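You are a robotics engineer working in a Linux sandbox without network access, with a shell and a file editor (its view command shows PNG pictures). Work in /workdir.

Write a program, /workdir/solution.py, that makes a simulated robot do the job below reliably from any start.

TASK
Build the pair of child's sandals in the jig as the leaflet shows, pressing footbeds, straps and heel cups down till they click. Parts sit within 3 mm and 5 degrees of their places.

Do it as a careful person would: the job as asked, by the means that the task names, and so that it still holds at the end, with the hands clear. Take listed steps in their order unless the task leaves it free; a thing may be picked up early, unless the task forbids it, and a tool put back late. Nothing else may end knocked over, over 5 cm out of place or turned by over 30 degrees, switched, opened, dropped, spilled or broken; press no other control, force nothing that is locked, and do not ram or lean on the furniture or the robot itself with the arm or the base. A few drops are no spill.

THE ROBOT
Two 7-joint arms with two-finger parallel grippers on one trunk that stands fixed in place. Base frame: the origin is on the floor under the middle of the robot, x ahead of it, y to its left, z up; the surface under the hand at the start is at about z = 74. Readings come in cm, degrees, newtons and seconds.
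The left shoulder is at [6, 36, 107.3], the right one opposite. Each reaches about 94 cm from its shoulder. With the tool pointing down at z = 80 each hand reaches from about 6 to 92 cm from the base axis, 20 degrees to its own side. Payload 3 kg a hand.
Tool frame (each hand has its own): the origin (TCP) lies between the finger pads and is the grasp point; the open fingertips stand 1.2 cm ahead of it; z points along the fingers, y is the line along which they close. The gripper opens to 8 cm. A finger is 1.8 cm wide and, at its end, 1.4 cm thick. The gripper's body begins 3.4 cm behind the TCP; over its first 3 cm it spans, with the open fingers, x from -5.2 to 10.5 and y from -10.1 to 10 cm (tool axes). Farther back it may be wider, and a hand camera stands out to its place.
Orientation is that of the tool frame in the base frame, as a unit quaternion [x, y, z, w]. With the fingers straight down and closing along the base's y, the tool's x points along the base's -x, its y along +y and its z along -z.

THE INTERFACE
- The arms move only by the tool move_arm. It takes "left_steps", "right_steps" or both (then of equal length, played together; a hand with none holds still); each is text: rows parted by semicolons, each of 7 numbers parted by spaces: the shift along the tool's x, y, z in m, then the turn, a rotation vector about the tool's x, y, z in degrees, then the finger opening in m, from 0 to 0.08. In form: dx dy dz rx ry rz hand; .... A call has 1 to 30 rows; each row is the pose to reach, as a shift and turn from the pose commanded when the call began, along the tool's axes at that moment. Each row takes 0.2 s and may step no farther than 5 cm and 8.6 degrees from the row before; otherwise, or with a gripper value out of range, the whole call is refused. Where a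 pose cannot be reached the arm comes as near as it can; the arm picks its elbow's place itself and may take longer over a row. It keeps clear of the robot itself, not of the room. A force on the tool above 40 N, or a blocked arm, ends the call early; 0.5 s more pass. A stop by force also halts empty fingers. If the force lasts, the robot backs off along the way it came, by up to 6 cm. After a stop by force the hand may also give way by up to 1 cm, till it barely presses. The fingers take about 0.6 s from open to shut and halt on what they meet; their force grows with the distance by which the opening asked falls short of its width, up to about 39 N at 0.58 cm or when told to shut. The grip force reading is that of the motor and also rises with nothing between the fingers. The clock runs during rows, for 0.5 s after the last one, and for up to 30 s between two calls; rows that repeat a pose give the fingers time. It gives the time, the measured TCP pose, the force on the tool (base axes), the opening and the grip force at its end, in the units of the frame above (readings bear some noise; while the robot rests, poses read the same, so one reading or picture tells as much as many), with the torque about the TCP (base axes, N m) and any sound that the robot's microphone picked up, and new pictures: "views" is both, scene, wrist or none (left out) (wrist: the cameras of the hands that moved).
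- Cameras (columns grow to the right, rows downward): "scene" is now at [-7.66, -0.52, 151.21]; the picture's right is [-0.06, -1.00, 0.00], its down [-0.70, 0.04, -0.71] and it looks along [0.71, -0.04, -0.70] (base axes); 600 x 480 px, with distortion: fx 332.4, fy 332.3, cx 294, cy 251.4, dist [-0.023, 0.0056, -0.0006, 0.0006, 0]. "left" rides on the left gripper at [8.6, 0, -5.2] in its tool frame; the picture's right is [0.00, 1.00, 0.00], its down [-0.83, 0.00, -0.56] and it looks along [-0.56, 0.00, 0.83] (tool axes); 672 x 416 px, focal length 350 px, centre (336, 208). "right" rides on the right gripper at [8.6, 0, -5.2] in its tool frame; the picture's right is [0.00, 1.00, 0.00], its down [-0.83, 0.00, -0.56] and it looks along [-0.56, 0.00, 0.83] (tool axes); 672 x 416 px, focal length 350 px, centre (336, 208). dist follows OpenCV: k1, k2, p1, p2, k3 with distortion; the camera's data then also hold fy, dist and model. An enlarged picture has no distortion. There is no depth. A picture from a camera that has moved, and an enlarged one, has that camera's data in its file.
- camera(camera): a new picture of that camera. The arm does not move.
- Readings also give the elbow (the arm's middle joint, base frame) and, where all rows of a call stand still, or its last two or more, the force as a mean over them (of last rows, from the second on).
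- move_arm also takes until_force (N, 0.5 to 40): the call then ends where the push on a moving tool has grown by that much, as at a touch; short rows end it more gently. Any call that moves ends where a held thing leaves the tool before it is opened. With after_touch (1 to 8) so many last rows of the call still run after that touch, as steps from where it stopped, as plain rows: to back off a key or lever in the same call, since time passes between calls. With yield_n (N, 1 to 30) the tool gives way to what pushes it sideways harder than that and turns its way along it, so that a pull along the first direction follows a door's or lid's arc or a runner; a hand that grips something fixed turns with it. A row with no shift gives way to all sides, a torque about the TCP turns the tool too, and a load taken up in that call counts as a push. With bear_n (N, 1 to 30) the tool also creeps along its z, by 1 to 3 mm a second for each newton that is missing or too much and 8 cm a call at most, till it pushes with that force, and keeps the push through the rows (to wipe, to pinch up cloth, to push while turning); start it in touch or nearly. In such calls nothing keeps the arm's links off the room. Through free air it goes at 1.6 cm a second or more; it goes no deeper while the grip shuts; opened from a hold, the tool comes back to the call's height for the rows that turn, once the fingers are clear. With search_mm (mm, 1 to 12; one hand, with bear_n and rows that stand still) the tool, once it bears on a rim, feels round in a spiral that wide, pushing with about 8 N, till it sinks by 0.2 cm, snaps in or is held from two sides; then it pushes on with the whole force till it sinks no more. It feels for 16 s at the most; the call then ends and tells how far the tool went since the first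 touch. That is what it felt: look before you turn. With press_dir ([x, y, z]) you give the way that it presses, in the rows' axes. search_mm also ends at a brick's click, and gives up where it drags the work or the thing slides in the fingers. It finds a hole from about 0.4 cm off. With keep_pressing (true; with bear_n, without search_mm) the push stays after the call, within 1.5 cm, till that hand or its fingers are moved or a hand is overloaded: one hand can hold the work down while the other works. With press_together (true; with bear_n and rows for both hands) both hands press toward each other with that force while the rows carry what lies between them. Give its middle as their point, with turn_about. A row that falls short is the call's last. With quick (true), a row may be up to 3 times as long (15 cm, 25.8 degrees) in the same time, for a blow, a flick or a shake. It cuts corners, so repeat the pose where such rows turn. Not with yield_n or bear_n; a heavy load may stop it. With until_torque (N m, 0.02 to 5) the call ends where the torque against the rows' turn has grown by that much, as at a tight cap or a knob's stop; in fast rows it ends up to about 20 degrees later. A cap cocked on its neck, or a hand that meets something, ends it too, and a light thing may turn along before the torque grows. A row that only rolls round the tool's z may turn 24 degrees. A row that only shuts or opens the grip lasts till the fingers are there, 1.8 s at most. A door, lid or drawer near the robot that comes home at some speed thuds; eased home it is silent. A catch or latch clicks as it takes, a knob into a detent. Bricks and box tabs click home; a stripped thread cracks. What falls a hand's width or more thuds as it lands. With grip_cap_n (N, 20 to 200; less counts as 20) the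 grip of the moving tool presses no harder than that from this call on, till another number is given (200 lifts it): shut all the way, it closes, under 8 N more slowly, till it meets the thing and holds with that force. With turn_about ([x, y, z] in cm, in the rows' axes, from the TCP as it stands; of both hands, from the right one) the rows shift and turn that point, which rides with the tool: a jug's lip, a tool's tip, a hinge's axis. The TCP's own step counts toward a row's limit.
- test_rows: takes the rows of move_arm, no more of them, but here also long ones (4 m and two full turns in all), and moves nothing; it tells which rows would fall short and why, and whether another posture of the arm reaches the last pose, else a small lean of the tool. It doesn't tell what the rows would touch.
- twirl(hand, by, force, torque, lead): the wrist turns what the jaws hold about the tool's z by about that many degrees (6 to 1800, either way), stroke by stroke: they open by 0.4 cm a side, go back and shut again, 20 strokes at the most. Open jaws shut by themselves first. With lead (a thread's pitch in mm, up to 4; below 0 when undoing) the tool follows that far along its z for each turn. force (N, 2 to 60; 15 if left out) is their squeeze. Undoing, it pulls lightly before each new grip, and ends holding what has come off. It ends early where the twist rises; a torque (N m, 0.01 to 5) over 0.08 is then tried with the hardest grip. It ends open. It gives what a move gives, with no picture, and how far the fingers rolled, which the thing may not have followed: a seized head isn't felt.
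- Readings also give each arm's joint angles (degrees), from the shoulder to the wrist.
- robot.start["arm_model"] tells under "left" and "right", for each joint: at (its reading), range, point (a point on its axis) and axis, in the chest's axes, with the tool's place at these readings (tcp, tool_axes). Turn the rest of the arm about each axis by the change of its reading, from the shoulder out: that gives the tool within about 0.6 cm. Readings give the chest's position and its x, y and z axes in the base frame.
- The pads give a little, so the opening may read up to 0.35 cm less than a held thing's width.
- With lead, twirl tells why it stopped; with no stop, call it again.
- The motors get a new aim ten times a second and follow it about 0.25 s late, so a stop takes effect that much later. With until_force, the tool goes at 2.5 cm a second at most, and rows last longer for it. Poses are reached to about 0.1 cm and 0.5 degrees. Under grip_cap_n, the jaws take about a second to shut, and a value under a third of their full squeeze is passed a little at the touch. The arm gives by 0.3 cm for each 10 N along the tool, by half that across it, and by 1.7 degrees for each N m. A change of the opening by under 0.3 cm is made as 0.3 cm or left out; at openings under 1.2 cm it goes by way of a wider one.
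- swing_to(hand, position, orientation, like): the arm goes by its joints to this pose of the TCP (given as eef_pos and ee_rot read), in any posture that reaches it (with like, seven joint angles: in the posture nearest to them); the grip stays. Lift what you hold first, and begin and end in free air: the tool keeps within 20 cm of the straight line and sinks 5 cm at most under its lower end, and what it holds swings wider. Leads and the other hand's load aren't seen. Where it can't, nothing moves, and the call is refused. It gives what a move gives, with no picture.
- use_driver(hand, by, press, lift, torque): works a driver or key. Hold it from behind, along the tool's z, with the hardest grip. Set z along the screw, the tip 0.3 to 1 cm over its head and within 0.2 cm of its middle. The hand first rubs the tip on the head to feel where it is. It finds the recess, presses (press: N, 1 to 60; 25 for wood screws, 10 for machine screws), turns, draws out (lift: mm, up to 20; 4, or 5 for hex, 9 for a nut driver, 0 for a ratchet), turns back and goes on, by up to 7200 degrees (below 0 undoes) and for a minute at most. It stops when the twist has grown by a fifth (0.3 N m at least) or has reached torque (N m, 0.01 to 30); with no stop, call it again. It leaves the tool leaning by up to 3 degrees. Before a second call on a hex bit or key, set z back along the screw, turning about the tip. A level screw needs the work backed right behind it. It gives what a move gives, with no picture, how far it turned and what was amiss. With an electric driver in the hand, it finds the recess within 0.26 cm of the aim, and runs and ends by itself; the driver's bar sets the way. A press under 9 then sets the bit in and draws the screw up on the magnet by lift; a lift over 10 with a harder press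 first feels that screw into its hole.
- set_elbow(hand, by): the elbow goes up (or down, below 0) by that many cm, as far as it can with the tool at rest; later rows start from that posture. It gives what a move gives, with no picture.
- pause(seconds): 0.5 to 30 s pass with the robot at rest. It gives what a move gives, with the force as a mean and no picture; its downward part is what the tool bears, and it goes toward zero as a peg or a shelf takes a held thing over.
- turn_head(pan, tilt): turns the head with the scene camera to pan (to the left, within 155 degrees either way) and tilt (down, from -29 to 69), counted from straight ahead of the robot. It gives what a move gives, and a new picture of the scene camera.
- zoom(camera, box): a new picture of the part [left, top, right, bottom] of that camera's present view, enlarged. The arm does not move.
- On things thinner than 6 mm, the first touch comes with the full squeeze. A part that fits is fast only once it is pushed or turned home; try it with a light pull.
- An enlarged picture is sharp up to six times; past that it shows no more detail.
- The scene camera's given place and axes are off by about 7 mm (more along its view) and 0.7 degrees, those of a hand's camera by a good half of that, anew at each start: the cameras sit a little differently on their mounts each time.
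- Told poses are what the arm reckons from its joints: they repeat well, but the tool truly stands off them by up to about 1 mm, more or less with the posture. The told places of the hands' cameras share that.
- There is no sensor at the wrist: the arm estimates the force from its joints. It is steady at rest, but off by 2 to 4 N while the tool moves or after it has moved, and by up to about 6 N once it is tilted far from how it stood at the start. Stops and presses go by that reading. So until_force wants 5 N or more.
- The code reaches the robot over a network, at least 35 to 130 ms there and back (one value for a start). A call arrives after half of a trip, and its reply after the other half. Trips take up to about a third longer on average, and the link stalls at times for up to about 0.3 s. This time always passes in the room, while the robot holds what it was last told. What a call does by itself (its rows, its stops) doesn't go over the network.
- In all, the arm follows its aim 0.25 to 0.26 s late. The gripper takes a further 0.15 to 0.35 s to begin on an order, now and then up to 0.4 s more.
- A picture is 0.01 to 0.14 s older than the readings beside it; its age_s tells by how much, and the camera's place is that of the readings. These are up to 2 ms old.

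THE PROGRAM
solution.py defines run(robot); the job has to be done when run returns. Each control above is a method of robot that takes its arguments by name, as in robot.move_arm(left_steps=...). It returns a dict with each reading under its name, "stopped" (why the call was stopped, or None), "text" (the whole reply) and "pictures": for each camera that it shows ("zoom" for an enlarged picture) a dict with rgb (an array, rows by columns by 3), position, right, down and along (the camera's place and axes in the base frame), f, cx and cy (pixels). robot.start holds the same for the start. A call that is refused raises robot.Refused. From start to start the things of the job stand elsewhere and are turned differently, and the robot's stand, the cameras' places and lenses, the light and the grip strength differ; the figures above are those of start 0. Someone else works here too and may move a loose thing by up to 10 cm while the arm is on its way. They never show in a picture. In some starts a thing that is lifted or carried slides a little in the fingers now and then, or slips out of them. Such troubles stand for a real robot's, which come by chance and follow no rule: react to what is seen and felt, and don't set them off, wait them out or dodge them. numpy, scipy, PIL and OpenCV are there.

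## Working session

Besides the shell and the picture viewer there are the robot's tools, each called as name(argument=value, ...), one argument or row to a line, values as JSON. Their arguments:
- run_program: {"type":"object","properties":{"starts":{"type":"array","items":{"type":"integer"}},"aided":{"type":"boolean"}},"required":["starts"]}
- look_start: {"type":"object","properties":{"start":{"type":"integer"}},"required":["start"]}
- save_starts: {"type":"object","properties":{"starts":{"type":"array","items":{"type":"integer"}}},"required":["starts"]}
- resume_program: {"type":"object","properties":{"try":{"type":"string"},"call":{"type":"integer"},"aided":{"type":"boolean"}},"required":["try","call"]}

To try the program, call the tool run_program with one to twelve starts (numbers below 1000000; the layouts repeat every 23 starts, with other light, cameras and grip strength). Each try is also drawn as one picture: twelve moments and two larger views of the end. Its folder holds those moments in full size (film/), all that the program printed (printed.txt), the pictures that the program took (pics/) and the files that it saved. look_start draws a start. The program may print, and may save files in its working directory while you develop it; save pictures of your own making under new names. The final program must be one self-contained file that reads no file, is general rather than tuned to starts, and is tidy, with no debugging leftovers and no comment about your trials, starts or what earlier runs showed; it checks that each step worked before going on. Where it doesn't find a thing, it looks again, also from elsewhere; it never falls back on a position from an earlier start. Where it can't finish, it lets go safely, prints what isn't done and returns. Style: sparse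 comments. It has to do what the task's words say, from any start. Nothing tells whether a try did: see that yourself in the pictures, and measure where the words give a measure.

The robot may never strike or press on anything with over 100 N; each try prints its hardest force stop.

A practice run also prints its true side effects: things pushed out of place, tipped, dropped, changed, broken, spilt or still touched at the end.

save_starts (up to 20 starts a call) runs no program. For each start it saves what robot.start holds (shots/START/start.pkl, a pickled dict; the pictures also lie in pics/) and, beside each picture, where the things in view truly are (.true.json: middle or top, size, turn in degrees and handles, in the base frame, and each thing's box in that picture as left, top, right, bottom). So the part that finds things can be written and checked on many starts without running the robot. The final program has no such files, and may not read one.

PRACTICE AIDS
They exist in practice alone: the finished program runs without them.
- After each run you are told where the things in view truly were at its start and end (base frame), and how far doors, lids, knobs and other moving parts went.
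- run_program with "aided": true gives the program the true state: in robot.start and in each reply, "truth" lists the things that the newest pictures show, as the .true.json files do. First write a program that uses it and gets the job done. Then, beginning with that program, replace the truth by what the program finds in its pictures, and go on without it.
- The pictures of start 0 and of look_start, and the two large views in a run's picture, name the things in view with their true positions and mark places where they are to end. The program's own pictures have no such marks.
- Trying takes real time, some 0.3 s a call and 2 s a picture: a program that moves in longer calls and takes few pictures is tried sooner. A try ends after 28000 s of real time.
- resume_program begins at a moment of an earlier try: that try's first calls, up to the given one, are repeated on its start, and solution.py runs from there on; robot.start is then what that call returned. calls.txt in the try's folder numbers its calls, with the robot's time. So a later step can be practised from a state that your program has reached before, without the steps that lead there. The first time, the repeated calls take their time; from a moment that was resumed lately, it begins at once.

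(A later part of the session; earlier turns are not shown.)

```bash
cd /workdir && sed -n 1,480p dev/core.py
```

```text
"""Builds a pair of sandals in their jig. Lengths are in cm, angles in degrees, poses 4 x 4."""
from collections import Counter, namedtuple
from copy import copy
from itertools import product

import cv2
import numpy as np
from numpy.linalg import inv, norm
from scipy.interpolate import CubicSpline
from scipy.ndimage import gaussian_filter1d
from scipy.optimize import least_squares
from scipy.spatial.transform import Rotation


class Trouble(Exception):
    """A step did not work."""


# ---------------------------------------------------------------- poses

def frame(x=0.0, y=0.0, z=0.0, yaw=0.0):
    c, s = np.cos(np.radians(yaw)), np.sin(np.radians(yaw))
    return np.array([[c, -s, 0, x], [s, c, 0, y], [0, 0, 1, z], [0, 0, 0, 1]])


def twist(six):
    pose = frame(*six[:3])
    pose[:3, :3] = cv2.Rodrigues(np.radians(np.array(six[3:], float)))[0]
    return pose


def untwist(pose):
    return np.r_[pose[:3, 3], Rotation.from_matrix(pose[:3, :3]).as_rotvec(degrees=True)]


def pitch(angle):
    return twist([0, 0, 0, 0, angle, 0])


def apply(pose, points):
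    return points @ pose[:3, :3].T + pose[:3, 3]


def raised(pose, by):
    return frame(z=by) @ pose


def heading(pose):
    return np.degrees(np.arctan2(pose[1, 0], pose[0, 0]))


def slant(pose):
    return np.degrees(np.arccos(np.clip(pose[2, 2], -1, 1)))


def upright(pose, z):
    return frame(*pose[:2, 3], z, heading(pose))


def wrap(angle, middle=0.0):
    return (angle - middle + 180) % 360 - 180 + middle


def apart(a, b):
    """Distance and angle between two poses."""
    six = untwist(inv(a) @ b)
    return norm(six[:3]), norm(six[3:])


DOWN = np.diag([-1.0, 1, -1, 1])


def tool_pose(place, yaw=0.0, tilt=0.0, spin=0.0):
    """Fingers down, leaning ahead by tilt; a spin of 180 puts the camera on the far side."""
    return frame(*place, yaw) @ pitch(-tilt) @ frame(yaw=spin) @ DOWN


def lean_and_spin(tool):
    axis = np.cross([0, 0, -1], tool[:3, 2])
    lean = axis / (norm(axis) + 1e-12) * np.degrees(np.arctan2(norm(axis), -tool[2, 2]))
    return lean, heading(twist([0, 0, 0, *-lean]) @ tool @ DOWN)


# ---------------------------------------------------------------- shapes
# A shape is a union of convex pieces, x toward the toe, z up from its foot.

class Shape:
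    """The pieces show its colour; the extras only take up room."""

    def __init__(self, name, colour, pieces, faces=(), lines=(), turns=(0,), extras=()):
        self.name, self.colour, self.pieces = name, colour, list(pieces)
        self.faces, self.lines = faces, lines
        self.turns = [frame(yaw=turn) for turn in turns]
        self.solid = self.pieces + list(extras)
        self.points = np.vstack(self.solid)
        self.middle = (np.vstack(self.pieces).min(0) + np.vstack(self.pieces).max(0)) / 2
        self.radius = norm(self.points - self.middle, axis=1).max()
        self.height = self.points[:, 2].max()
        self.flat = self.height < self.radius / 4

    def above(self, z):
        """What shows of it when it is sunk that deep."""
        pieces = [np.maximum(piece, [-np.inf, -np.inf, z]) for piece in self.pieces if piece[:, 2].max() > z - 0.05]
        return Shape(self.name, self.colour, pieces, self.faces)


def level(flat, z):
    return np.c_[flat, np.full(len(flat), z)]


def disc(x, y, radius, z, count=32):
    turn = np.arange(count) * 2 * np.pi / count
    return level(np.c_[x + radius * np.cos(turn), y + radius * np.sin(turn)], z)


def oblong(x, y, length, width, z):
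    return level(np.array([[-1, -1], [1, -1], [1, 1], [-1, 1]]) * [length / 2, width / 2] + [x, y], z)


def block(xs, ys, zs):
    return np.array(list(product(xs, ys, zs)), float)


def post(x, y, *rings):
    return np.vstack([disc(x, y, radius, z, 12 if radius < 0.5 else 32) for radius, z in rings])


LEFT_SOLE = [
    (8.03, -0.07), (7.79, 0.99), (7.18, 1.9), (6.22, 2.6), (4.88, 3.05), (3.19, 3.23), (1.47, 3.2),
    (-0.36, 3.05), (-2.29, 2.86), (-4.13, 2.77), (-5.91, 2.62), (-6.86, 2.33), (-7.61, 1.7),
    (-7.98, 0.95), (-8.08, -0.27), (-7.9, -1.19), (-7.29, -2.02), (-6.4, -2.48), (-4.97, -2.66),
    (-3.26, -2.69), (-1.41, -2.79), (0.37, -2.98), (2.15, -3.15), (3.85, -3.14), (5.56, -2.99),
    (6.67, -2.6), (7.44, -1.98), (7.92, -1.04)]
PINS = [(7.23, 2.6), (7.44, -2.75), (3.6, 3.67), (3.57, -3.64), (-5.95, 3.12), (-5.92, -3.1), (-8.57, 0)]
BOARD, OUTSOLE, POCKET, FOOTBED, TAB = 0.8, 1.0, 0.4, 1.2, 0.84
HEEL, CUP, INSTEP, TOE, SPACING = -5.2, -5.3, -0.6, 3.6, 5.2


def sole_outline(side, inset=0.0):
    """Anticlockwise from the toe; side is 1 for the left foot and -1 for the right."""
    knots = np.array(LEFT_SOLE + LEFT_SOLE[:1])
    curve = CubicSpline(np.arange(len(knots)), knots, bc_type="periodic")
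    at = side * np.arange(112) / 4
    along = curve(at, 1) / norm(curve(at, 1), axis=1, keepdims=True)
    return (curve(at) + inset * along[:, ::-1] * [-1, 1]) * [1, side]


def sole_slices(side, *rings):
    stack = np.stack([level(sole_outline(side, inset), z) for z, inset in rings], 1)
    cuts = [0, 22, 25, 28, 31, 34, 37, 40, 56]
    return [stack[np.r_[a:b + 1, -b:1 - a]].reshape(-1, 3) for a, b in zip(cuts, cuts[1:])]


def outsole_shape(side, foot):
    peg = post(6.3, 0, (0.35, OUTSOLE), (0.3, 1.6))
    return Shape(foot + " outsole", "white", sole_slices(side, (OUTSOLE - 0.02, 0), (OUTSOLE, 0)),
                 [disc(HEEL, 0, 1.335, OUTSOLE)[::-1]], extras=sole_slices(side, (0, 0), (OUTSOLE, 0)) + [peg])


def footbed_shape(side, foot):
    holes = [disc(HEEL, 0, 1.035, FOOTBED), oblong(-7.45, 0, 0.37, 1.07, FOOTBED)]
    for x, y, length in (TOE, 2.5, 1.67), (INSTEP, 2.255, 1.67), (CUP, 2.1, 0.87):
        holes += [oblong(x, sign * y, length, 0.37, FOOTBED) for sign in (1, -1)]
    return Shape(foot + " footbed", "yellow", sole_slices(side, (0, 0), (1.07, 0), (FOOTBED, 0.13)),
                 [hole[::-1] for hole in holes])


def tab(x, y, length, yaw=0):
    rings = [oblong(0, 0, length - 0.15, 0.09, 0)] + [oblong(0, 0, length, 0.305, z) for z in (0.19, TAB)]
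    return apply(frame(x, y, 0, yaw), np.vstack(rings))


def arch(half, rise, leg, power, width):
    """A rounded band over a superellipse that rises in z from z = 0, on two straight legs."""
    turn = np.linspace(0, np.pi, 17)
    path = np.c_[half * np.sign(np.cos(turn)) * abs(np.cos(turn)) ** (2 / power),
                 rise * abs(np.sin(turn)) ** (2 / power)]
    path = np.vstack([[half, -leg], path, [-half, -leg]])
    out = np.gradient(path, axis=0)[:, ::-1] * [1, -1]
    out[:2], out[-2:] = [1, 0], [-1, 0]
    out /= norm(out, axis=1, keepdims=True)
    section = np.vstack([block((width / 2 - a, a - width / 2), (b, -b), (0,))
                         for a, b in ((0, 0.03), (0.035, 0.11), (0.12, 0.146))])
    rings = [np.c_[section[:, 0], at + section[:, 1:2] * normal] for at, normal in zip(path, out)]
    return [np.vstack(pair) for pair in zip(rings, rings[1:])]


def strap_shape(name, colour, span, rise, top, extras=()):
    band = [piece + [0, 0, top - rise] for piece in arch(span - 0.035, rise, top - rise - TAB, 2.28, 2.29)]
    return Shape(name, colour, band + [tab(0, y, 1.6) for y in (span, -span)], turns=(0, 180), extras=extras)


def cup_shape():
    wall = [apply(frame(0.035, 0, (3.4 + TAB) / 2) @ pitch(-90), piece)
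            for piece in arch(2.095, 2.19, 0.66, 2.17, 3.4 - TAB)]
    return Shape("heel cup", "purple", wall + [tab(0, 2.1, 0.8), tab(0, -2.1, 0.8), tab(-2.15, 0, 1.0, 90)])


def jig_shape():
    corners = [disc(x, y, 0.8, z, 16) for x in (9.35, -9.38) for y in (9.77, -9.77) for z in (-0.03, -BOARD)]
    lines = [level(sole_outline(side, 0.065) + [0, side * SPACING], 0) for side in (1, -1)]
    pins = [post(x, side * (y + SPACING), (0.4, 0), (0.4, 0.5), (0.25, 0.8)) for side in (1, -1) for x, y in PINS]
    return Shape("jig", "wood", [np.vstack(corners)], lines=lines, extras=pins)


JIG = jig_shape()
FEET = {1: "left", -1: "right"}
OUTSOLES = {side: outsole_shape(side, foot) for side, foot in FEET.items()}
FOOTBEDS = {side: footbed_shape(side, foot) for side, foot in FEET.items()}
PAD = Shape("heel pad", "blue", [post(0, 0, (1.19, 0), (1.3, 0.11), (1.3, 0.37)),
                                 post(0, 0, (1.0, 0.37), (1.0, 1.35), (0.82, 1.6))], turns=range(0, 360, 15))
TOE_STRAP = strap_shape("toe strap", "pink", 2.5, 2.19, 3.41, [post(0, 0, (0.95, 3.4), (0.95, 3.75))])
INSTEP_STRAP = strap_shape("instep strap", "teal", 2.255, 3.1, 4.61)
HEEL_CUP = cup_shape()
LEAFLET = Shape("leaflet", "white", [block((z / 2, 19.3 - z / 5), (-21, 21), (z, z + 0.5)) for z in np.arange(0, 26.5, 0.5)])

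# One step of the leaflet: its part for each foot, the step whose part takes it, its seat on that
# part, how deep it goes in, where and with what opening it is pressed if it clicks, how high
# above its foot the fingertips hold it and where along it they may do so.
Step = namedtuple("Step", "shapes base seat depth presses tips stations")
ALONG_SOLE = (-1.5, -2.5, -3.5, -4.5, -5.5, -0.5, 0.5, 1.5, 2.5, 3.5, 4.5)
ACROSS_BAND = (0, 0.35, -0.35)


def both(shape):
    return dict.fromkeys(FEET, shape)


STEPS = [
    Step(OUTSOLES, None, frame(), 0.8, (), (0.22,), ALONG_SOLE),
    Step(both(PAD), 0, frame(HEEL, 0, OUTSOLE - POCKET), POCKET, (), (0.62, 0.85, -0.3, -1.2), ACROSS_BAND),
    Step(FOOTBEDS, 0, frame(0, 0, OUTSOLE), FOOTBED, ((0, 0), (-2.5, 0), (3, 0)), (0.25,), ALONG_SOLE),
    Step(both(TOE_STRAP), 2, frame(TOE, 0, FOOTBED - TAB), TAB, ((0, 0),), (1.1, 1.45, 1.8, 0.6), ACROSS_BAND),
    Step(both(INSTEP_STRAP), 2, frame(INSTEP, 0, FOOTBED - TAB), TAB, ((0, 0),), (1.15, 1.6, 2.1, 2.65), ACROSS_BAND),
    Step(both(HEEL_CUP), 2, frame(CUP, 0, FOOTBED - TAB), TAB, ((-0.7, 2.6),), (1.3, 1.7, 2.15, 0.6), (0.1, -0.4, -0.8)),
]
KINDS = [list(dict.fromkeys(step.shapes.values())) for step in STEPS]


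class Thing:
    def __init__(self, shape, pose, quality=1.0):
        self.shape, self.pose, self.quality = shape, pose, quality

    @property
    def middle(self):
        return apply(self.pose, self.shape.middle)

    @property
    def points(self):
        return apply(self.pose, self.shape.points)

    @property
    def solid(self):
        return [apply(self.pose, piece) for piece in self.shape.solid]


class Load(Thing):
    """A part in the fingers, with its pose in the tool frame. The foam gives in the grip."""

    def __init__(self, shape, pose, width, source):
        super().__init__(shape, pose)
        self.width, self.source, self.bias = width, source, 0.0

    def squeeze(self, arm):
        return min(1.0, (arm.width + 0.06) / self.width + self.bias)


# ---------------------------------------------------------------- the gripper, in its tool frame

CAMERA = np.array([[0, -0.827, -0.562, 8.6], [1, 0, 0, 0], [0, -0.562, 0.827, -5.28], [0, 0, 0, 1]])


def fingers(opening):
    tip = block((-0.9, 0.9), (0, 1.4), (-0.6, 1.2))
    shank = np.vstack([block((-1, 1), (0.7, 1.5), (-0.6,)), block((-1.1, 1.1), (1.0, 2.7), (-2.6, -3.4))])
    return [(piece + [0, opening / 2, 0]) * [1, sign, 1] for piece in (tip, shank) for sign in (1, -1)]


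def finger_points(opening, closed):
    ys = np.linspace(closed / 2, opening / 2 + 1.4, 7)
    half = np.vstack([block(np.linspace(-0.9, 0.9, 5), ys, (1.2, -0.6)),
                      block((-1.1, 0, 1.1), (opening / 2 + 2.1,), (-1.5,)),
                      block((-1.1, 0, 1.1), (opening / 2 + 2.7,), (-2.5,))])
    return np.vstack([half, half * [1, -1, 1]])


BODY = np.vstack([block((-2.3, 0, 2.3), np.linspace(-10, 10, 15), (-3.4,)),
                  block((-3.2, 3.2), np.linspace(-10.3, 10.3, 9), (-6.5, -10)),
                  block((-5.2, -3.6), (-1.7, 0, 1.7), (-4.7, -8.5)),
                  *[block((x,), (-1.7, 0, 1.7), (z,)) for x, z in ((9.6, -4.4), (7.6, -5.8), (11, -6.5), (5, -8))],
                  *[disc(0, 0, 6, z, 12) for z in (-13, -20, -28)]])


def grips(step, shape):
    """Ways to hold a part by its sides: their costs, the tool's poses on the part and its widths there."""
    ways = []
    for station, (rank, tip) in product(step.stations, enumerate(step.tips)):
        near = shape.points[abs(shape.points[:, 0] - station) < (0.9 if shape.flat else 1.6)]
        cost = 8 * abs(station - step.stations[0]) / shape.radius + 1.5 * rank ** 2
        for tilt, spin in product(range(-50, 51, 5) if shape.flat else range(-180, 180, 5), (0, 180)):
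            span = near[(near[:, 2] > tip - 0.2) | (abs(tilt) > 80), 1]
            lift = 0.9 * (abs(np.cos(np.radians(tilt))) + abs(np.sin(np.radians(tilt))))
            centre = (station, (span.max() + span.min()) / 2, tip + lift)
            ways.append((cost, tool_pose(centre, 0, tilt, spin) @ frame(z=-0.3), np.ptp(span)))
    return [np.array(column) for column in zip(*ways)]


GRIPS = {shape: grips(step, shape) for step, shapes in zip(STEPS, KINDS) for shape in shapes}


def lean_cost(down):
    """The cost of a tool whose fingers point down by that share."""
    lean = np.degrees(np.arccos(np.clip(down, -1, 1)))
    return np.where(lean < 62, (lean / 14) ** 2, np.inf)


# ---------------------------------------------------------------- seeing

# Log red/green and log blue/green of each material, counted from neutral grey.
COLOURS = {"white": (0.0, 0.0), "table": (-0.15, 0.15), "blue": (-0.72, 0.35), "teal": (-0.68, 0.0),
           "pink": (0.27, 0.03), "purple": (0.16, 0.37), "yellow": (0.05, -0.38), "wood": (0.27, -0.48)}
# The mix of red, green and blue in which a sole's top stands out most.
CONTRAST = {"white": (0, 0.5, 0.5), "yellow": (1, 0.5, -0.5)}
OUTLINE, FACE, LINE = range(3)
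Fit = namedtuple("Fit", "pose quality support information squeeze")


def chroma(rgb):
    logs = np.log(rgb + 6)
    return np.stack([logs[..., 0] - logs[..., 1], logs[..., 2] - logs[..., 1]], -1)


def colour_cast(rgb):
    """The camera's tint, judged by the table top."""
    smooth = cv2.blur(rgb.astype(np.float32), (5, 5))[::3, ::3]
    hues = chroma(smooth[smooth[..., 1] > 40]) - COLOURS["table"]
    cast = np.zeros(2)
    for radius in 0.16, 0.1, 0.06, 0.04:
        near = hues[norm(hues - cast, axis=1) < radius]
        if len(near) > 50:
            cast = np.median(near, axis=0)
    return cast


def fill(canvas, corners, value=1):
    hull = cv2.convexHull(np.clip(corners, -2e4, 2e4).astype(np.float32))
    cv2.fillConvexPoly(canvas, np.round(hull * 16).astype(np.int32), value, shift=4)


def grown(mask, pixels):
    size = 2 * max(1, int(round(pixels))) + 1
    return cv2.dilate(mask, cv2.getStructuringElement(cv2.MORPH_ELLIPSE, (size, size)))


def lookup(image, uv, outside=0):
    col, row = np.round(uv).astype(int).T
    inside = (col >= 0) & (col < image.shape[1]) & (row >= 0) & (row < image.shape[0])
    return np.where(inside, image[row * inside, col * inside], outside)


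class Shot:
    """A picture of a hand's camera."""

    def __init__(self, picture, arm):
        self.rgb = picture["rgb"].astype(np.float32)
        self.f, self.centre = picture["f"], np.array([picture["cx"], picture["cy"]])
        self.told = frame(*picture["position"])
        axes = np.stack([picture["right"], picture["down"], picture["along"]], 1)
        self.told[:3, :3] = Rotation.from_matrix(axes).as_matrix()
        self.camera = self.told @ arm.mount
        self.view = inv(self.camera)
        self.cast = arm.cast
        self.blind = self.cover([apply(arm.pose, piece) for piece in fingers(arm.width)], 0.016 * self.f)
        self.classes = {}

    def project(self, points):
        seen = apply(self.view, points)
        return self.centre + self.f * seen[..., :2] / np.maximum(seen[..., 2:], 0.5)

    def scale(self, point):
        return self.f / max(apply(self.view, point)[2], 1)

    def ray(self, uv):
        return self.camera[:3, :3] @ [*(uv - self.centre) / self.f, 1]

    def ground(self, uv, z):
        ray = self.ray(uv)
        return self.camera[:3, 3] + ray * (z - self.camera[2, 3]) / min(ray[2], -0.05)

    def cover(self, pieces, margin=0):
        mask = np.zeros(self.rgb.shape[:2], np.uint8)
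        for piece in pieces:
            if apply(self.view, piece)[:, 2].max() > 1:
                fill(mask, self.project(piece))
        return grown(mask, margin) if margin else mask

    def without(self, things):
        """The same picture with these things blanked out."""
        shot = copy(self)
        shot.blind = self.blind | self.cover([piece for thing in things for piece in thing.solid], 4)
        return shot

    def likeness(self, rgb):
        hue = chroma(rgb) - self.cast.astype(np.float32)
        weights = {}
        for name, pure in COLOURS.items():
            pure = np.float32(pure)
            share = np.clip(hue @ pure / (pure @ pure + 1e-9), 0.62, 1.6)
            weights[name] = np.exp(-((hue - share[..., None] * pure) ** 2).sum(-1) / 0.006) + 1e-30
        total = sum(weights.values())
        weights["white"] *= rgb[..., 1] > 70
        return {name: weight / total for name, weight in weights.items()}

    def mask(self, colour):
        if not self.classes:
            self.classes.update(self.likeness(cv2.GaussianBlur(self.rgb, (0, 0), 0.9)))
        return np.uint8((self.classes[colour] > 0.5) & (self.blind == 0))

    def blobs(self, shape, z):
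        """Patches of the shape's colour over the table, largest first, with their places at that height."""
        _, labels, stats, middles = cv2.connectedComponentsWithStats(
            cv2.morphologyEx(self.mask(shape.colour), cv2.MORPH_CLOSE, np.ones((3, 3))))
        for label in np.argsort(-stats[1:, 4])[:6] + 1:
            spot = self.ground(middles[label], z)
            area = (self.scale(spot) * shape.radius) ** 2
            if 0.12 * area < stats[label, 4] < 9 * area and 42 < spot[0] < 110 and abs(spot[1]) < 62:
                yield np.uint8(labels == label), spot

    def edges(self, shape, pose, spacing):
        """Points on the shape's visible edges, with their outward normals in the picture and their kind."""
        canvas = np.zeros(2 * np.array(self.rgb.shape[:2]), np.uint8)
        loops = [(face, FACE) for face in shape.faces] + [(line, LINE) for line in shape.lines]
        for piece in shape.pieces:
            uv = self.project(apply(pose, piece))
            loops.append((piece[cv2.convexHull(uv.astype(np.float32), returnPoints=False)[:, 0]], OUTLINE))
            fill(canvas, 2 * uv + 0.5)
        rows = [np.zeros((0, 6))]
        for loop, kind in loops:
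            uv = self.project(apply(pose, loop))
            run = np.roll(uv, -1, 0) - uv
            length = norm(run, axis=1) + 1e-9
            marks = np.r_[0, np.cumsum(length)]
            at = np.arange(spacing / 2, marks[-1], max(spacing, marks[-1] / 600))
            i = np.searchsorted(marks, at) - 1
            part = ((at - marks[i]) / length[i])[:, None]
            normal = run[i, ::-1] / length[i, None] * ([1, -1] if kind == OUTLINE else [-1, 1])
            points = loop[i] + (np.roll(loop, -1, 0)[i] - loop[i]) * part
            rows.append(np.c_[points, normal, np.full(len(i), kind)])
        points, normal, kind = np.split(np.vstack(rows), [3, 5], axis=1)
        uv, kind = self.project(apply(pose, points)), kind[:, 0]
        keep = (lookup(self.blind, uv + 3 * normal, 1) == 0) & (lookup(self.blind, uv - 3 * normal, 1) == 0)
        for out in 1.2, 3.5:
            keep &= (kind != OUTLINE) | (lookup(canvas, 2 * (uv + out * normal) + 0.5) == 0)
        return points[keep], normal[keep], kind[keep]

    def search(self, shape, uv, normal, kind, reach):
        """How far along each normal the edge lies in the picture, and whether there is one."""
        step = 0.5 if reach < 8 else 1.0
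        count = int(reach / step) + 1
        offsets = np.arange(-count - 8, count + 9) * step
        spots = (uv[:, None] + normal[:, None] * offsets[:, None]).astype(np.float32)
        side = (normal[:, None, ::-1] * [1, -1]).astype(np.float32)
        strip = sum(cv2.remap(self.rgb, spots + k * side, None, cv2.INTER_LINEAR,
                              borderMode=cv2.BORDER_REPLICATE) for k in (-1, 0, 1)) / 3
        slope = gaussian_filter1d(strip, 0.8 / step, axis=1, order=1) / step
        like = gaussian_filter1d(self.likeness(strip)[shape.colour], 0.7 / step, axis=1)
        span = int(2 / step)
        gate = np.clip(np.roll(like, span, 1) - np.roll(like, -span, 1), 0, 1)
        score = gate * np.sqrt(norm(slope, axis=2) + (reach > 6) * 3) / 0.6
        if shape.faces:
            top = (kind == FACE) | (shape.colour == "white")
            score[top] = -(slope @ np.float32(CONTRAST[shape.colour]))[top] / 1.5
        if shape.lines:
            ridge = gaussian_filter1d(np.log(strip[..., 0] + 10), 1 / step, axis=1, order=2) / step ** 2
            score[kind == LINE] = ridge[kind == LINE] / 0.02
        score, offsets = score[:, 8:-8], offsets[8:-8]
        best = (score * (1 - 0.3 * abs(offsets) / offsets[-1]))[:, 1:-1].argmax(1) + 1
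        before, peak, after = (score[np.arange(len(best)), best + k] for k in (-1, 0, 1))
        shift = 0.5 * (before - after) / np.minimum(before - 2 * peak + after, -1e-6)
        return offsets[best] + step * np.clip(shift, -1.5, 1.5), (peak > 1) & (abs(shift) < 2)
```

```bash
cd /workdir && sed -n 480,950p dev/core.py
```

```text
        return offsets[best] + step * np.clip(shift, -1.5, 1.5), (peak > 1) & (abs(shift) < 2)

    def measure(self, shape, poses, reach, stage):
        """One row for each edge point of the first pose, in units of the picture's noise.

        A row holds the point's slopes toward the other poses, its offset to the edge in the
        picture, whether that was found, the offset that counts as a hit and its length of edge.
        """
        scale = self.scale(apply(poses[0], shape.middle))
        spacing, window = np.clip(0.1 * scale, 1.5, 5), 2.5 * max(1, reach * scale / 2.5) ** stage
        points, normal, kind = self.edges(shape, poses[0], spacing)
        if not len(points):
            return np.zeros((0, len(poses) + 3))
        uv = self.project(apply(poses[0], points))
        offset, found = self.search(shape, uv, normal, kind, window)
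        found &= (kind != FACE) | (window < 0.3 * scale)
        slopes = [((self.project(apply(pose, points)) - uv) * normal).sum(1) / 1e-3 for pose in poses[1:]]
        noise = max(0.4, 0.012 * scale)
        self._uv = uv  #DBG
        return np.c_[np.transpose([*slopes, offset]) / noise, found,
                     np.tile([max(0.7, 0.035 * scale) / noise, spacing / scale], (len(uv), 1))]

    def match(self, shape, blob, z, turns):
        """Poses with the middle at that height, best those whose silhouette covers the blob and little else."""
        rows, cols = np.nonzero(blob)
        spot = self.ground(np.array([cols.mean(), rows.mean()]), z)
        scale = self.scale(spot)
        shrink = min(1, 32 / (shape.radius * scale))
        half = int(1.4 * shape.radius * scale * shrink) + 4
        votes = cv2.resize(np.float32(blob * 2.0 - 1) * (self.blind == 0), None, fx=shrink, fy=shrink,
                           interpolation=cv2.INTER_AREA)
        votes = np.pad(votes, half)
        left, top = int(cols.min() * shrink), int(rows.min() * shrink)
        votes = votes[top:int(rows.max() * shrink) + 2 * half + 2, left:int(cols.max() * shrink) + 2 * half + 2]
        cuts = np.cumsum([len(piece) for piece in shape.pieces])[:-1]

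        def attempt(spot, turn):
            pose = frame(*spot) @ turn @ frame(*-shape.middle)
            uv = (self.project(apply(pose, np.vstack(shape.pieces))) - self.project(spot)) * shrink + half
            inside = np.zeros((2 * half + 1, 2 * half + 1), np.uint8)
            for corners in np.split(uv, cuts):
                fill(inside, corners)
            kernel = np.float32(2 * inside) - grown(inside, 3)
            _, score, _, at = cv2.minMaxLoc(cv2.matchTemplate(votes, kernel / abs(kernel).sum(), cv2.TM_CCORR))
            there = self.ground((np.add(at, (left, top)) + 0.5) / shrink - 0.5, z)
            return score, frame(*there - spot) @ pose, there, turn

        rough = sorted((attempt(spot, turn) for turn in turns), key=lambda tried: -tried[0])
        return sorted((attempt(*tried[2:])[:2] for tried in rough[:8]), key=lambda tried: -tried[0])

    def shows(self, thing):
        """The share of the thing's silhouette that has its colour; None where much is out of sight."""
        inside = self.cover([apply(thing.pose, piece) for piece in thing.shape.pieces]) > 0
        free = inside & (self.blind == 0)
        framed = lookup(np.ones_like(self.blind), self.project(thing.points)).mean()
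        if framed < 0.7 or free.sum() <= 0.7 * inside.sum():
            return None
        return self.mask(thing.shape.colour)[free].mean()

    def detect(self, shapes, floor):
        """All things of these shapes, which look alike, that stand upright on the floor."""
        shape, things = shapes[0], []
        turns = [frame(yaw=yaw) for yaw in np.arange(0, 360 / len(shape.turns), 7.5 if shape.flat else 15)]
        for blob, _ in self.blobs(shape, floor + shape.middle[2]):
            size = blob.sum()
            for _ in range(2):
                score, pose = self.match(shape, blob, floor + shape.middle[2], turns)[0]
                if score < 0.3:
                    break
                fits = [Thing(s, *fit([self], s, pose, (1, 1, 0.15, 0.2, 0.2, 15), 0.8)[:2]) for s in shapes]
                thing = max(fits, key=lambda t: t.quality)
                thing.pose = upright(thing.pose, floor)
                if thing.quality > (0.65 if shape.flat else 0.5):
                    things.append(thing)
                blob[self.cover(thing.solid, 3) > 0] = 0
                if blob.sum() < 0.3 * size:
                    break
        return things


def fit(shots, shape, pose, spread, reach, pivot=None, squeeze=(1.0, 1e-4)):
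    """Moves the shape onto its edges in the pictures, which may lie as far off as the reach.

    spread is the leeway of its six freedoms in the pivot's axes; squeeze is its scale along
    the pivot's y, with the leeway of that.
    """
    pivot = pose if pivot is None else pivot
    state, prior = np.zeros(7), np.diag(np.array([*spread, squeeze[1]], float) ** -2)

    def drawn(state):
        return pivot @ twist(state[:6]) @ np.diag([1, squeeze[0] + state[6], 1, 1]) @ inv(pivot) @ pose

    for stage in np.linspace(1, 0, 5):
        poses = [drawn(state + step) for step in np.vstack([np.zeros(7), 1e-3 * np.eye(7)])]
        parts = [shot.measure(shape, poses, max(reach, 0.25) if len(shots) > 1 else reach,
                              max(stage, 0.3 * (len(shots) > 1))) for shot in shots]
        rows = np.vstack(parts)
        slopes, (offset, found, hit, length) = rows[:, :7], rows[:, 7:].T
        if len(rows) < 25 or found.sum() < 15:
            return Fit(pose, 0.0, 0.0, prior, squeeze[0])
        change = np.zeros(7)
        for _ in range(8):
            miss = slopes @ change - offset
            noise = max(1, 1.5 * np.median(abs(miss[found > 0])))
            weight = found / (noise ** 2 + miss ** 2) * min(1, 120 / found.sum())
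            information = slopes.T @ (slopes * weight[:, None]) + prior
            change -= np.linalg.solve(information, slopes.T @ (weight * miss) + prior @ (state + change))
        state = state + change
    good = found * (abs(miss) < hit * len(shots))
    overlays(shots, shape, parts, good)  #DBG
    return Fit(pivot @ twist(state[:6]) @ inv(pivot) @ pose, good.mean(), good @ length, information,
               squeeze[0] + state[6])


def refit(shot, shape, pose, first, shifts, spread, pivot, squeeze):
    """The first fit, unless one that begins at these shifts in the pivot's axes is clearly better."""
    best, mark = first, 1.15 * first.support
    for shift in shifts:
        if best.quality > 0.87:
            break
        found = fit([shot], shape, pivot @ shift @ inv(pivot) @ pose, spread, 0.45, pivot @ shift, squeeze)
        distance, angle = apart(pivot, found.pose @ inv(pose) @ pivot)
        merit = found.support * (1 - 0.08 * distance - 0.003 * angle)
        if distance < 2.5 and merit > mark and found.quality > first.quality + 0.15:
            best, mark = found, merit
    return best


def crossing(shots, blobs):
    """The point nearest to the lines of sight to the middles of the blobs."""
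    rays = [shot.ray(np.mean(np.nonzero(blob), axis=1)[::-1]) for shot, blob in zip(shots, blobs)]
    across = [np.eye(3) - np.outer(ray, ray) / (ray @ ray) for ray in rays]
    return np.linalg.lstsq(sum(across), sum(a @ shot.camera[:3, 3] for a, shot in zip(across, shots)), rcond=None)[0]


# ---------------------------------------------------------------- free space

class Relief:
    """Height map of the table with the things on it."""
    CELL, CORNER, SIZE = 0.2, np.array([30.0, -75.0]), (750, 500)

    def __init__(self, floor, things):
        heights = np.full(self.SIZE, floor, np.float32)
        for piece in sorted((piece for thing in things for piece in thing.solid), key=lambda p: p[:, 2].max()):
            fill(heights, self.cells(piece), float(piece[:, 2].max()))
        self.maps = {0: heights}

    def cells(self, points):
        return (points[:, :2] - self.CORNER) / self.CELL

    def gap(self, points, margin):
        """How far the points stay above everything within the margin around them."""
        if margin not in self.maps:
            self.maps[margin] = grown(self.maps[0], margin / self.CELL)
        return (points[:, 2] - lookup(self.maps[margin], self.cells(points))).min()


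# ---------------------------------------------------------------- moving

class Arm:
    def __init__(self, robot, side):
        self.robot, self.side, self.name = robot, side, FEET[side]
        self.shoulder = np.array(robot.start["chest position"]) + robot.start["arm_model"][self.name]["point"][0]
        self.mount = np.eye(4)
        self.cast = colour_cast(robot.start["pictures"][self.name]["rgb"])
        self.read(robot.start)
        self.aim, self.moves, self.opening = self.pose, 1, min(self.width, 8.0)
        self.clicks = 0
        self.held = None

    def call(self, control, **arguments):
        reply = getattr(self.robot, control)(**arguments)
        self.clicks += any(sound in str(reply.get("heard")) for sound in ("snap", "click"))
        if self.name + "_eef_pos" in reply:
            self.read(reply)
        return reply

    def read(self, reply):
        self.pose = frame(*reply[self.name + "_eef_pos"])
        self.pose[:3, :3] = Rotation.from_quat(reply[self.name + "_ee_rot"]).as_matrix()
        self.force = np.array(reply[self.name + "_force"])
        self.width = reply[self.name + "_width"]
        self.joints = reply[self.name + "_joint angles"]

    def roll(self, tool):
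        """The spin that the wrist needs, counted from the plane of the arm."""
        out = tool[:2, 3] - self.shoulder[:2]
        bearing = np.degrees(np.arctan2(out[1], out[0]))
        return wrap(self.side * (lean_and_spin(tool)[1] - bearing), -45), bearing

    def stretch(self, tool):
        """The least distance from the shoulder to the wrist."""
        out = tool[:3, 3] - 20.7 * tool[:3, 2] - self.shoulder
        along = out @ tool[:3, 2]
        return np.hypot(along, np.sqrt(out @ out - along ** 2) - 8.8)

    def strain(self, tool):
        stretch = self.stretch(tool)
        if stretch > 71.2:
            return np.inf
        roll = self.roll(tool)[0]
        if not -207 < roll < 115:
            return np.inf
        return (max(0, stretch - 68) ** 2 + (max(0, -185 - roll, roll - 90) / 8) ** 2 + abs(roll + 60) / 200
                + max(0, 34 - stretch) ** 2)

    def within_reach(self, tool):
        while self.stretch(tool) > 69.5:
            back = self.shoulder - tool[:3, 3]
            tool = frame(*back / norm(back)) @ tool
        return tool

    def line(self, start, goal, step=3.0):
        """Eased poses from start to goal, spinning the way that the wrist allows."""
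        ends = []
        for tool in start, goal:
            roll, bearing = self.roll(tool)
            ends.append(np.r_[tool[:3, 3], lean_and_spin(tool)[0], self.side * roll + bearing])
        change = ends[1] - ends[0]
        count = int(max(norm(change[:3]) / step, (norm(change[3:6]) + abs(change[6])) / 5.4)) + 1
        shares = np.arange(1, count + 1) / count
        return [twist(at[:6]) @ frame(yaw=at[6]) @ DOWN
                for at in ends[0] + np.outer(shares ** 2 * (3 - 2 * shares), change)]

    def play(self, poses, **options):
        """Runs through the poses; returns why it stopped short, if it did."""
        while poses:
            rows = []
            for pose in poses[:30]:
                row = untwist(inv(self.aim) @ pose)
                if norm(row[3:]) > 165:
                    break
                rows.append([*row[:3] / 100, *row[3:], self.opening / 100])
            text = "; ".join(" ".join("%.5f" % value for value in row) for row in rows)
            reply = self.call("move_arm", **{self.name + "_steps": text}, **options)
            if reply["stopped"]:
                self.aim, self.moves = self.pose, 0
                return reply["stopped"]
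            self.aim, poses = poses[len(rows) - 1], poses[len(rows):]
        return None

    def settle(self):
        """In free air, lets the readings mend what is known of the commanded pose."""
        self.moves += 1
        miss = untwist(inv(self.aim) @ self.pose)
        if norm(miss[:3]) < 0.6 and norm(miss[3:]) < 2.5:
            self.aim = self.aim @ twist(miss * max(0.15, 1 / self.moves))

    def move(self, *goals, opening=None, step=3.0):
        self.opening = self.opening if opening is None else min(opening, 8.0)
        poses = [self.aim]
        for goal in goals:
            poses += self.line(poses[-1], goal, step)
        stopped = self.play(poses[1:] + poses[-1:])
        if stopped:
            raise Trouble("the %s hand was stopped: %s" % (self.name, stopped))
        distance, angle = apart(self.pose, goals[-1])
        if distance > 0.6 or angle > 2.5:
            dbg("short", pp(self.pose), pp(goals[-1]))  #DBG
            self.aim, self.moves = self.pose, 0
            raise Trouble("the %s hand fell short" % self.name)
        self.settle()

    def feel(self, goal, force, step=0.25):
        """Goes toward the goal till it is there or meets that force; tells whether it met it."""
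        return bool(self.play(self.line(self.aim, goal, step) + [goal], until_force=force))

    def bear(self, poses, force, **options):
        """Runs through the poses while it presses straight down."""
        self.play(poses, bear_n=force, press_dir=(-self.aim[2, :3]).tolist(), **options)
        self.aim, self.moves = self.pose, 0

    def push_home(self, goal):
        """Presses down, harder each time, till something clicks."""
        clicks = self.clicks
        for force in 18, 28, 36:
            if self.clicks == clicks:
                self.feel(raised(goal, -2.6), force, 0.12)
                dbg("  pressed", force, self.pose[:3, 3] - goal[:3, 3], self.force)  #DBG

    def raise_elbow(self):
        if abs(self.joints[2]) > 25:
            try:
                self.call("set_elbow", hand=self.name, by=20)
            except self.robot.Refused:
                pass

    def grip(self, opening):
        self.opening = min(opening, 8.0)
        for _ in range(3):
            if not self.play([self.aim] * 3):
                break

    def look(self, points=None):
        """A picture, enlarged round the points if there are any."""
        if points is not None:
            seen = apply(inv(self.pose @ CAMERA @ self.mount), points)
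            uv = np.clip([336, 208] + 350 * seen[:, :2] / np.maximum(seen[:, 2:], 1), 0, [672, 416])
            low, high = np.maximum(uv.min(0) - 14, 0), np.minimum(uv.max(0) + 14, [672, 416])
            if (high - low).min() > 40 and ((high - low) / [672, 416]).max() < 0.9:
                reply = self.call("zoom", camera=self.name, box=[int(edge) for edge in (*low, *high)])
                return Shot(reply["pictures"]["zoom"], self)
        return Shot(self.call("camera", camera=self.name)["pictures"][self.name], self)


def padded(points, by):
    """The points, shifted by that much to all four sides."""
    return (points[:, None] + block((-by, by), (-by, by), (0,))).reshape(-1, 3)


# ---------------------------------------------------------------- the job

Plan = namedtuple("Plan", "cost arm grip width opening source goal")
NO_PLAN = Plan(np.inf, *[None] * 6)
# The hand, its place and its yaw for each look over the table.
LOOKOUTS = ((1, 61, 25, 0), (-1, 61, -30, 0), (-1, 58, -4, 0), (1, 52, 36, 0), (-1, 52, -42, 0),
            (1, 68, 28, -35), (-1, 68, -32, 35), (1, 48, 5, 0))
ROOM = (-63, 57.5)
TUMBLES = [frame(yaw=yaw) @ twist([0, 0, 0, roll, 0, 0]) @ pitch(angle)
           for yaw, roll, angle in product(range(0, 360, 20), (0, 45, 90), range(0, 360, 30))]


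class Job:
    def __init__(self, robot):
        self.arms = [Arm(robot, side) for side in FEET]
        self.troubles = (Trouble, robot.Refused)
        self.floor = 74.0
        self.jig = self.leaflet = self.field = None
        self.loose, self.placed, self.shunned = [], {}, []
        self.waiting, self.swapped = {}, Counter()

    # ---- getting about

    def relief(self, without=None, extra=()):
        things = [self.jig, self.leaflet, *self.loose, *self.placed.values(), *extra]
        return Relief(self.floor, [thing for thing in things if thing and thing is not without])

    def use(self, arm):
        for other in self.arms:
            if other is not arm:
                self.park(other)
        arm.raise_elbow()

    def park(self, arm):
        rest = tool_pose((60, 39 * arm.side, self.floor + 22))
        if norm(arm.pose[:3, 3] - rest[:3, 3]) > 2:
            spin = arm.roll(arm.pose)[0] < -110
            self.travel(arm, rest @ frame(yaw=160 * arm.side * spin))

    def travel(self, arm, goal, opening=None):
        """Up, across and down, by a detour toward the robot where the direct way would go high."""
        relief = self.relief()
        points = np.vstack([finger_points(max(arm.width, opening or 0), 0), BODY])
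        if arm.held:
            points = np.vstack([points, arm.held.points[::5]])
        start, routes = arm.aim, []
        for back, inward in (0, 0), (8, 0), (16, 0), (0, 1), (8, 1), (16, 1):
            stops = [start, goal]
            if back or inward:
                stops[1:1] = [frame(-min(back, max(0, end[0, 3] - 52)), inward * (np.clip(end[1, 3], -42, 38) - end[1, 3]))
                              @ end for end in stops]
            way = [start] + [pose for a, b in zip(stops, stops[1:]) for pose in arm.line(a, b, 2)]
            swept = np.array([apply(pose, points) for pose in way])
            gaps = np.array([relief.gap(at, 1.5) for at in swept])
            cost = 0.4 * back + inward + 20 * max(0, swept[..., 1].max() - ROOM[1], ROOM[0] - swept[..., 1].min())
            if gaps.min() < 1.2:
                cruise = max(pose[2, 3] + 1.8 - gap for pose, gap in zip(way, gaps))
                cost += max(0, cruise - min(start[2, 3], goal[2, 3]))
                stops = [start] + [raised(stop, max(0, cruise - stop[2, 3])) for stop in stops] + [goal]
            routes.append((cost, stops[1:]))
            if cost < 3:
                break
        arm.move(*min(routes, key=lambda route: route[0])[1], opening=opening, step=1.8 if arm.held else 3.2)

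    def view_from(self, arm, target, distance, yaw, tilt, spin):
        """Brings the hand's camera to look at the target, as nearly as there is room and reach."""
        tool = tool_pose((0, 0, 0), yaw, tilt, spin)
        tool = arm.within_reach(frame(*target - apply(tool @ CAMERA, np.array([0, -0.08, 1]) * distance)) @ tool)
        points, relief = np.vstack([finger_points(8, 0), BODY]), self.relief()
        ys = apply(tool, points)[:, 1]
        tool = frame(y=min(0, ROOM[1] - 2 - ys.max()) + max(0, ROOM[0] + 2 - ys.min())) @ tool
        while relief.gap(apply(tool, points), 1.5) < 2:
            tool = frame(-0.5, 0, 1) @ tool
        self.travel(arm, tool, 8)

    # ---- finding things

    def overview(self, side, x, y, yaw):
        arm = self.arms[side < 0]
        self.use(arm)
        self.travel(arm, arm.within_reach(tool_pose((x, y, self.floor + 26), yaw, 12)), 8)
        return arm.look()

    def find_jig(self):
        for lookout in (-1, 56, -5, 0), (1, 56, 10, 0), *LOOKOUTS:
            shot = self.overview(*lookout)
            for blob, _ in shot.blobs(JIG, self.floor + BOARD):
                turns = [frame(yaw=yaw) for yaw in range(-40, 41, 4)]
                _, pose = shot.match(JIG, blob, self.floor + BOARD / 2, turns)[0]
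                found = fit([shot], JIG, pose, (1, 1, 0.5, 0.5, 0.5, 5), 1.0)
                if found.quality > 0.6:
                    self.jig = Thing(JIG, upright(found.pose, self.floor + BOARD))
                    dbg("jig", pp(found.pose), found.quality)  #DBG
                    return self.find_leaflet([shot])
        raise Trouble("the jig was not found")

    def find_leaflet(self, shots):
        """By the straight foot of the white card behind the jig."""
        plane = self.jig.pose @ frame(z=-BOARD)
        xs, ys = np.arange(7, 32, 0.25), np.arange(-48, 48, 0.25)
        foot = np.zeros((10, 184), np.float32)
        foot[5:, 8:-8] = 1
        masks = [np.float32(shot.mask("white") * 2.0 - 1) * (shot.blind == 0) for shot in shots]
        best = (200, plane @ frame(11.5))
        for yaw in range(-25, 26):
            grid = apply(plane @ frame(yaw=yaw), block(xs, ys, (0,)))
            votes = sum(lookup(mask, shot.project(grid)) for mask, shot in zip(masks, shots))
            votes = np.float32(np.sign(votes)).reshape(len(xs), len(ys))
            score = cv2.matchTemplate(votes, foot, cv2.TM_CCORR)
            score -= cv2.matchTemplate(np.float32(votes > 0), 1 - foot, cv2.TM_CCORR)
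            _, top, _, (col, row) = cv2.minMaxLoc(score)
            if top > best[0]:
                best = (top, plane @ frame(yaw=yaw) @ frame(xs[row] + 1.1, ys[col] + 22.9))
        dbg("leaflet", best[0], pp(best[1]), apply(best[1], np.array([9.65, 0, 0])))  #DBG
        self.leaflet = Thing(LEAFLET, best[1])

    def calibrate(self, arm):
        """Finds how the camera sits on its mount, from views of the jig all round; returns the table's height."""
        self.use(arm)
        views = []
        for tilt, spin, distance, aside in ((10, 0, 29, 13), (10, 0, 29, -11), (0, 0, 20, 0), (12, 90, 24, 0),
                                            (12, 180, 21, 4), (28, 180, 26, -5)):
            try:
                self.view_from(arm, self.jig.pose[:3, 3] + [0, aside * arm.side, 0], distance,
                               heading(self.jig.pose), tilt, -arm.side * spin)
            except self.troubles:
                continue
            shot = arm.look(self.jig.points)
            found = fit([shot], JIG, self.jig.pose, (2, 2, 2, 2, 2, 3), 1.2)
            found = fit([shot], JIG, found.pose, (2, 2, 2, 2, 2, 3), 0.3)
            if found.quality < 0.85: dbg("  view", pp(found.pose), found.quality)  #DBG
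            if found.quality > 0.55:
                doubt = inv(found.information)[:6, :6] + np.diag([0.03] * 3 + [0.04] * 3) ** 2
                views.append((shot.told, shot.view @ found.pose, np.linalg.cholesky(inv(doubt)).T))
        if len(views) < 3:
            raise Trouble("the %s camera did not see the jig well" % arm.name)

        def misses(x):
            seen = [weight @ untwist(inv(frame(*x[6:])) @ told @ twist(x[:6]) @ jig) for told, jig, weight in views]
            return np.r_[np.concatenate(seen), x[:6] / 0.4, (x[8] - self.floor - BOARD) / 0.15]

        start = np.r_[np.zeros(6), self.jig.pose[:3, 3], heading(self.jig.pose)]
        x = least_squares(misses, start, loss="soft_l1", f_scale=2).x
        arm.mount, self.jig.pose = twist(x[:6]), frame(*x[6:])
        dbg("calibrated", arm.name, len(views), x, np.std(misses(x)))  #DBG
        return x[8] - BOARD

    def open_sides(self, index):
        return [side for side in FEET if (index, side) not in self.placed]

    def wanted(self, index):
        return list(dict.fromkeys(STEPS[index].shapes[side] for side in self.open_sides(index)))

    def lying(self, index):
        return [thing for thing in self.loose if thing.shape in KINDS[index]]

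    def missing(self, index):
        shapes = Counter(STEPS[index].shapes[side] for side in self.open_sides(index))
        return list(shapes - Counter(thing.shape for thing in self.loose))

    def fallen(self, thing):
```

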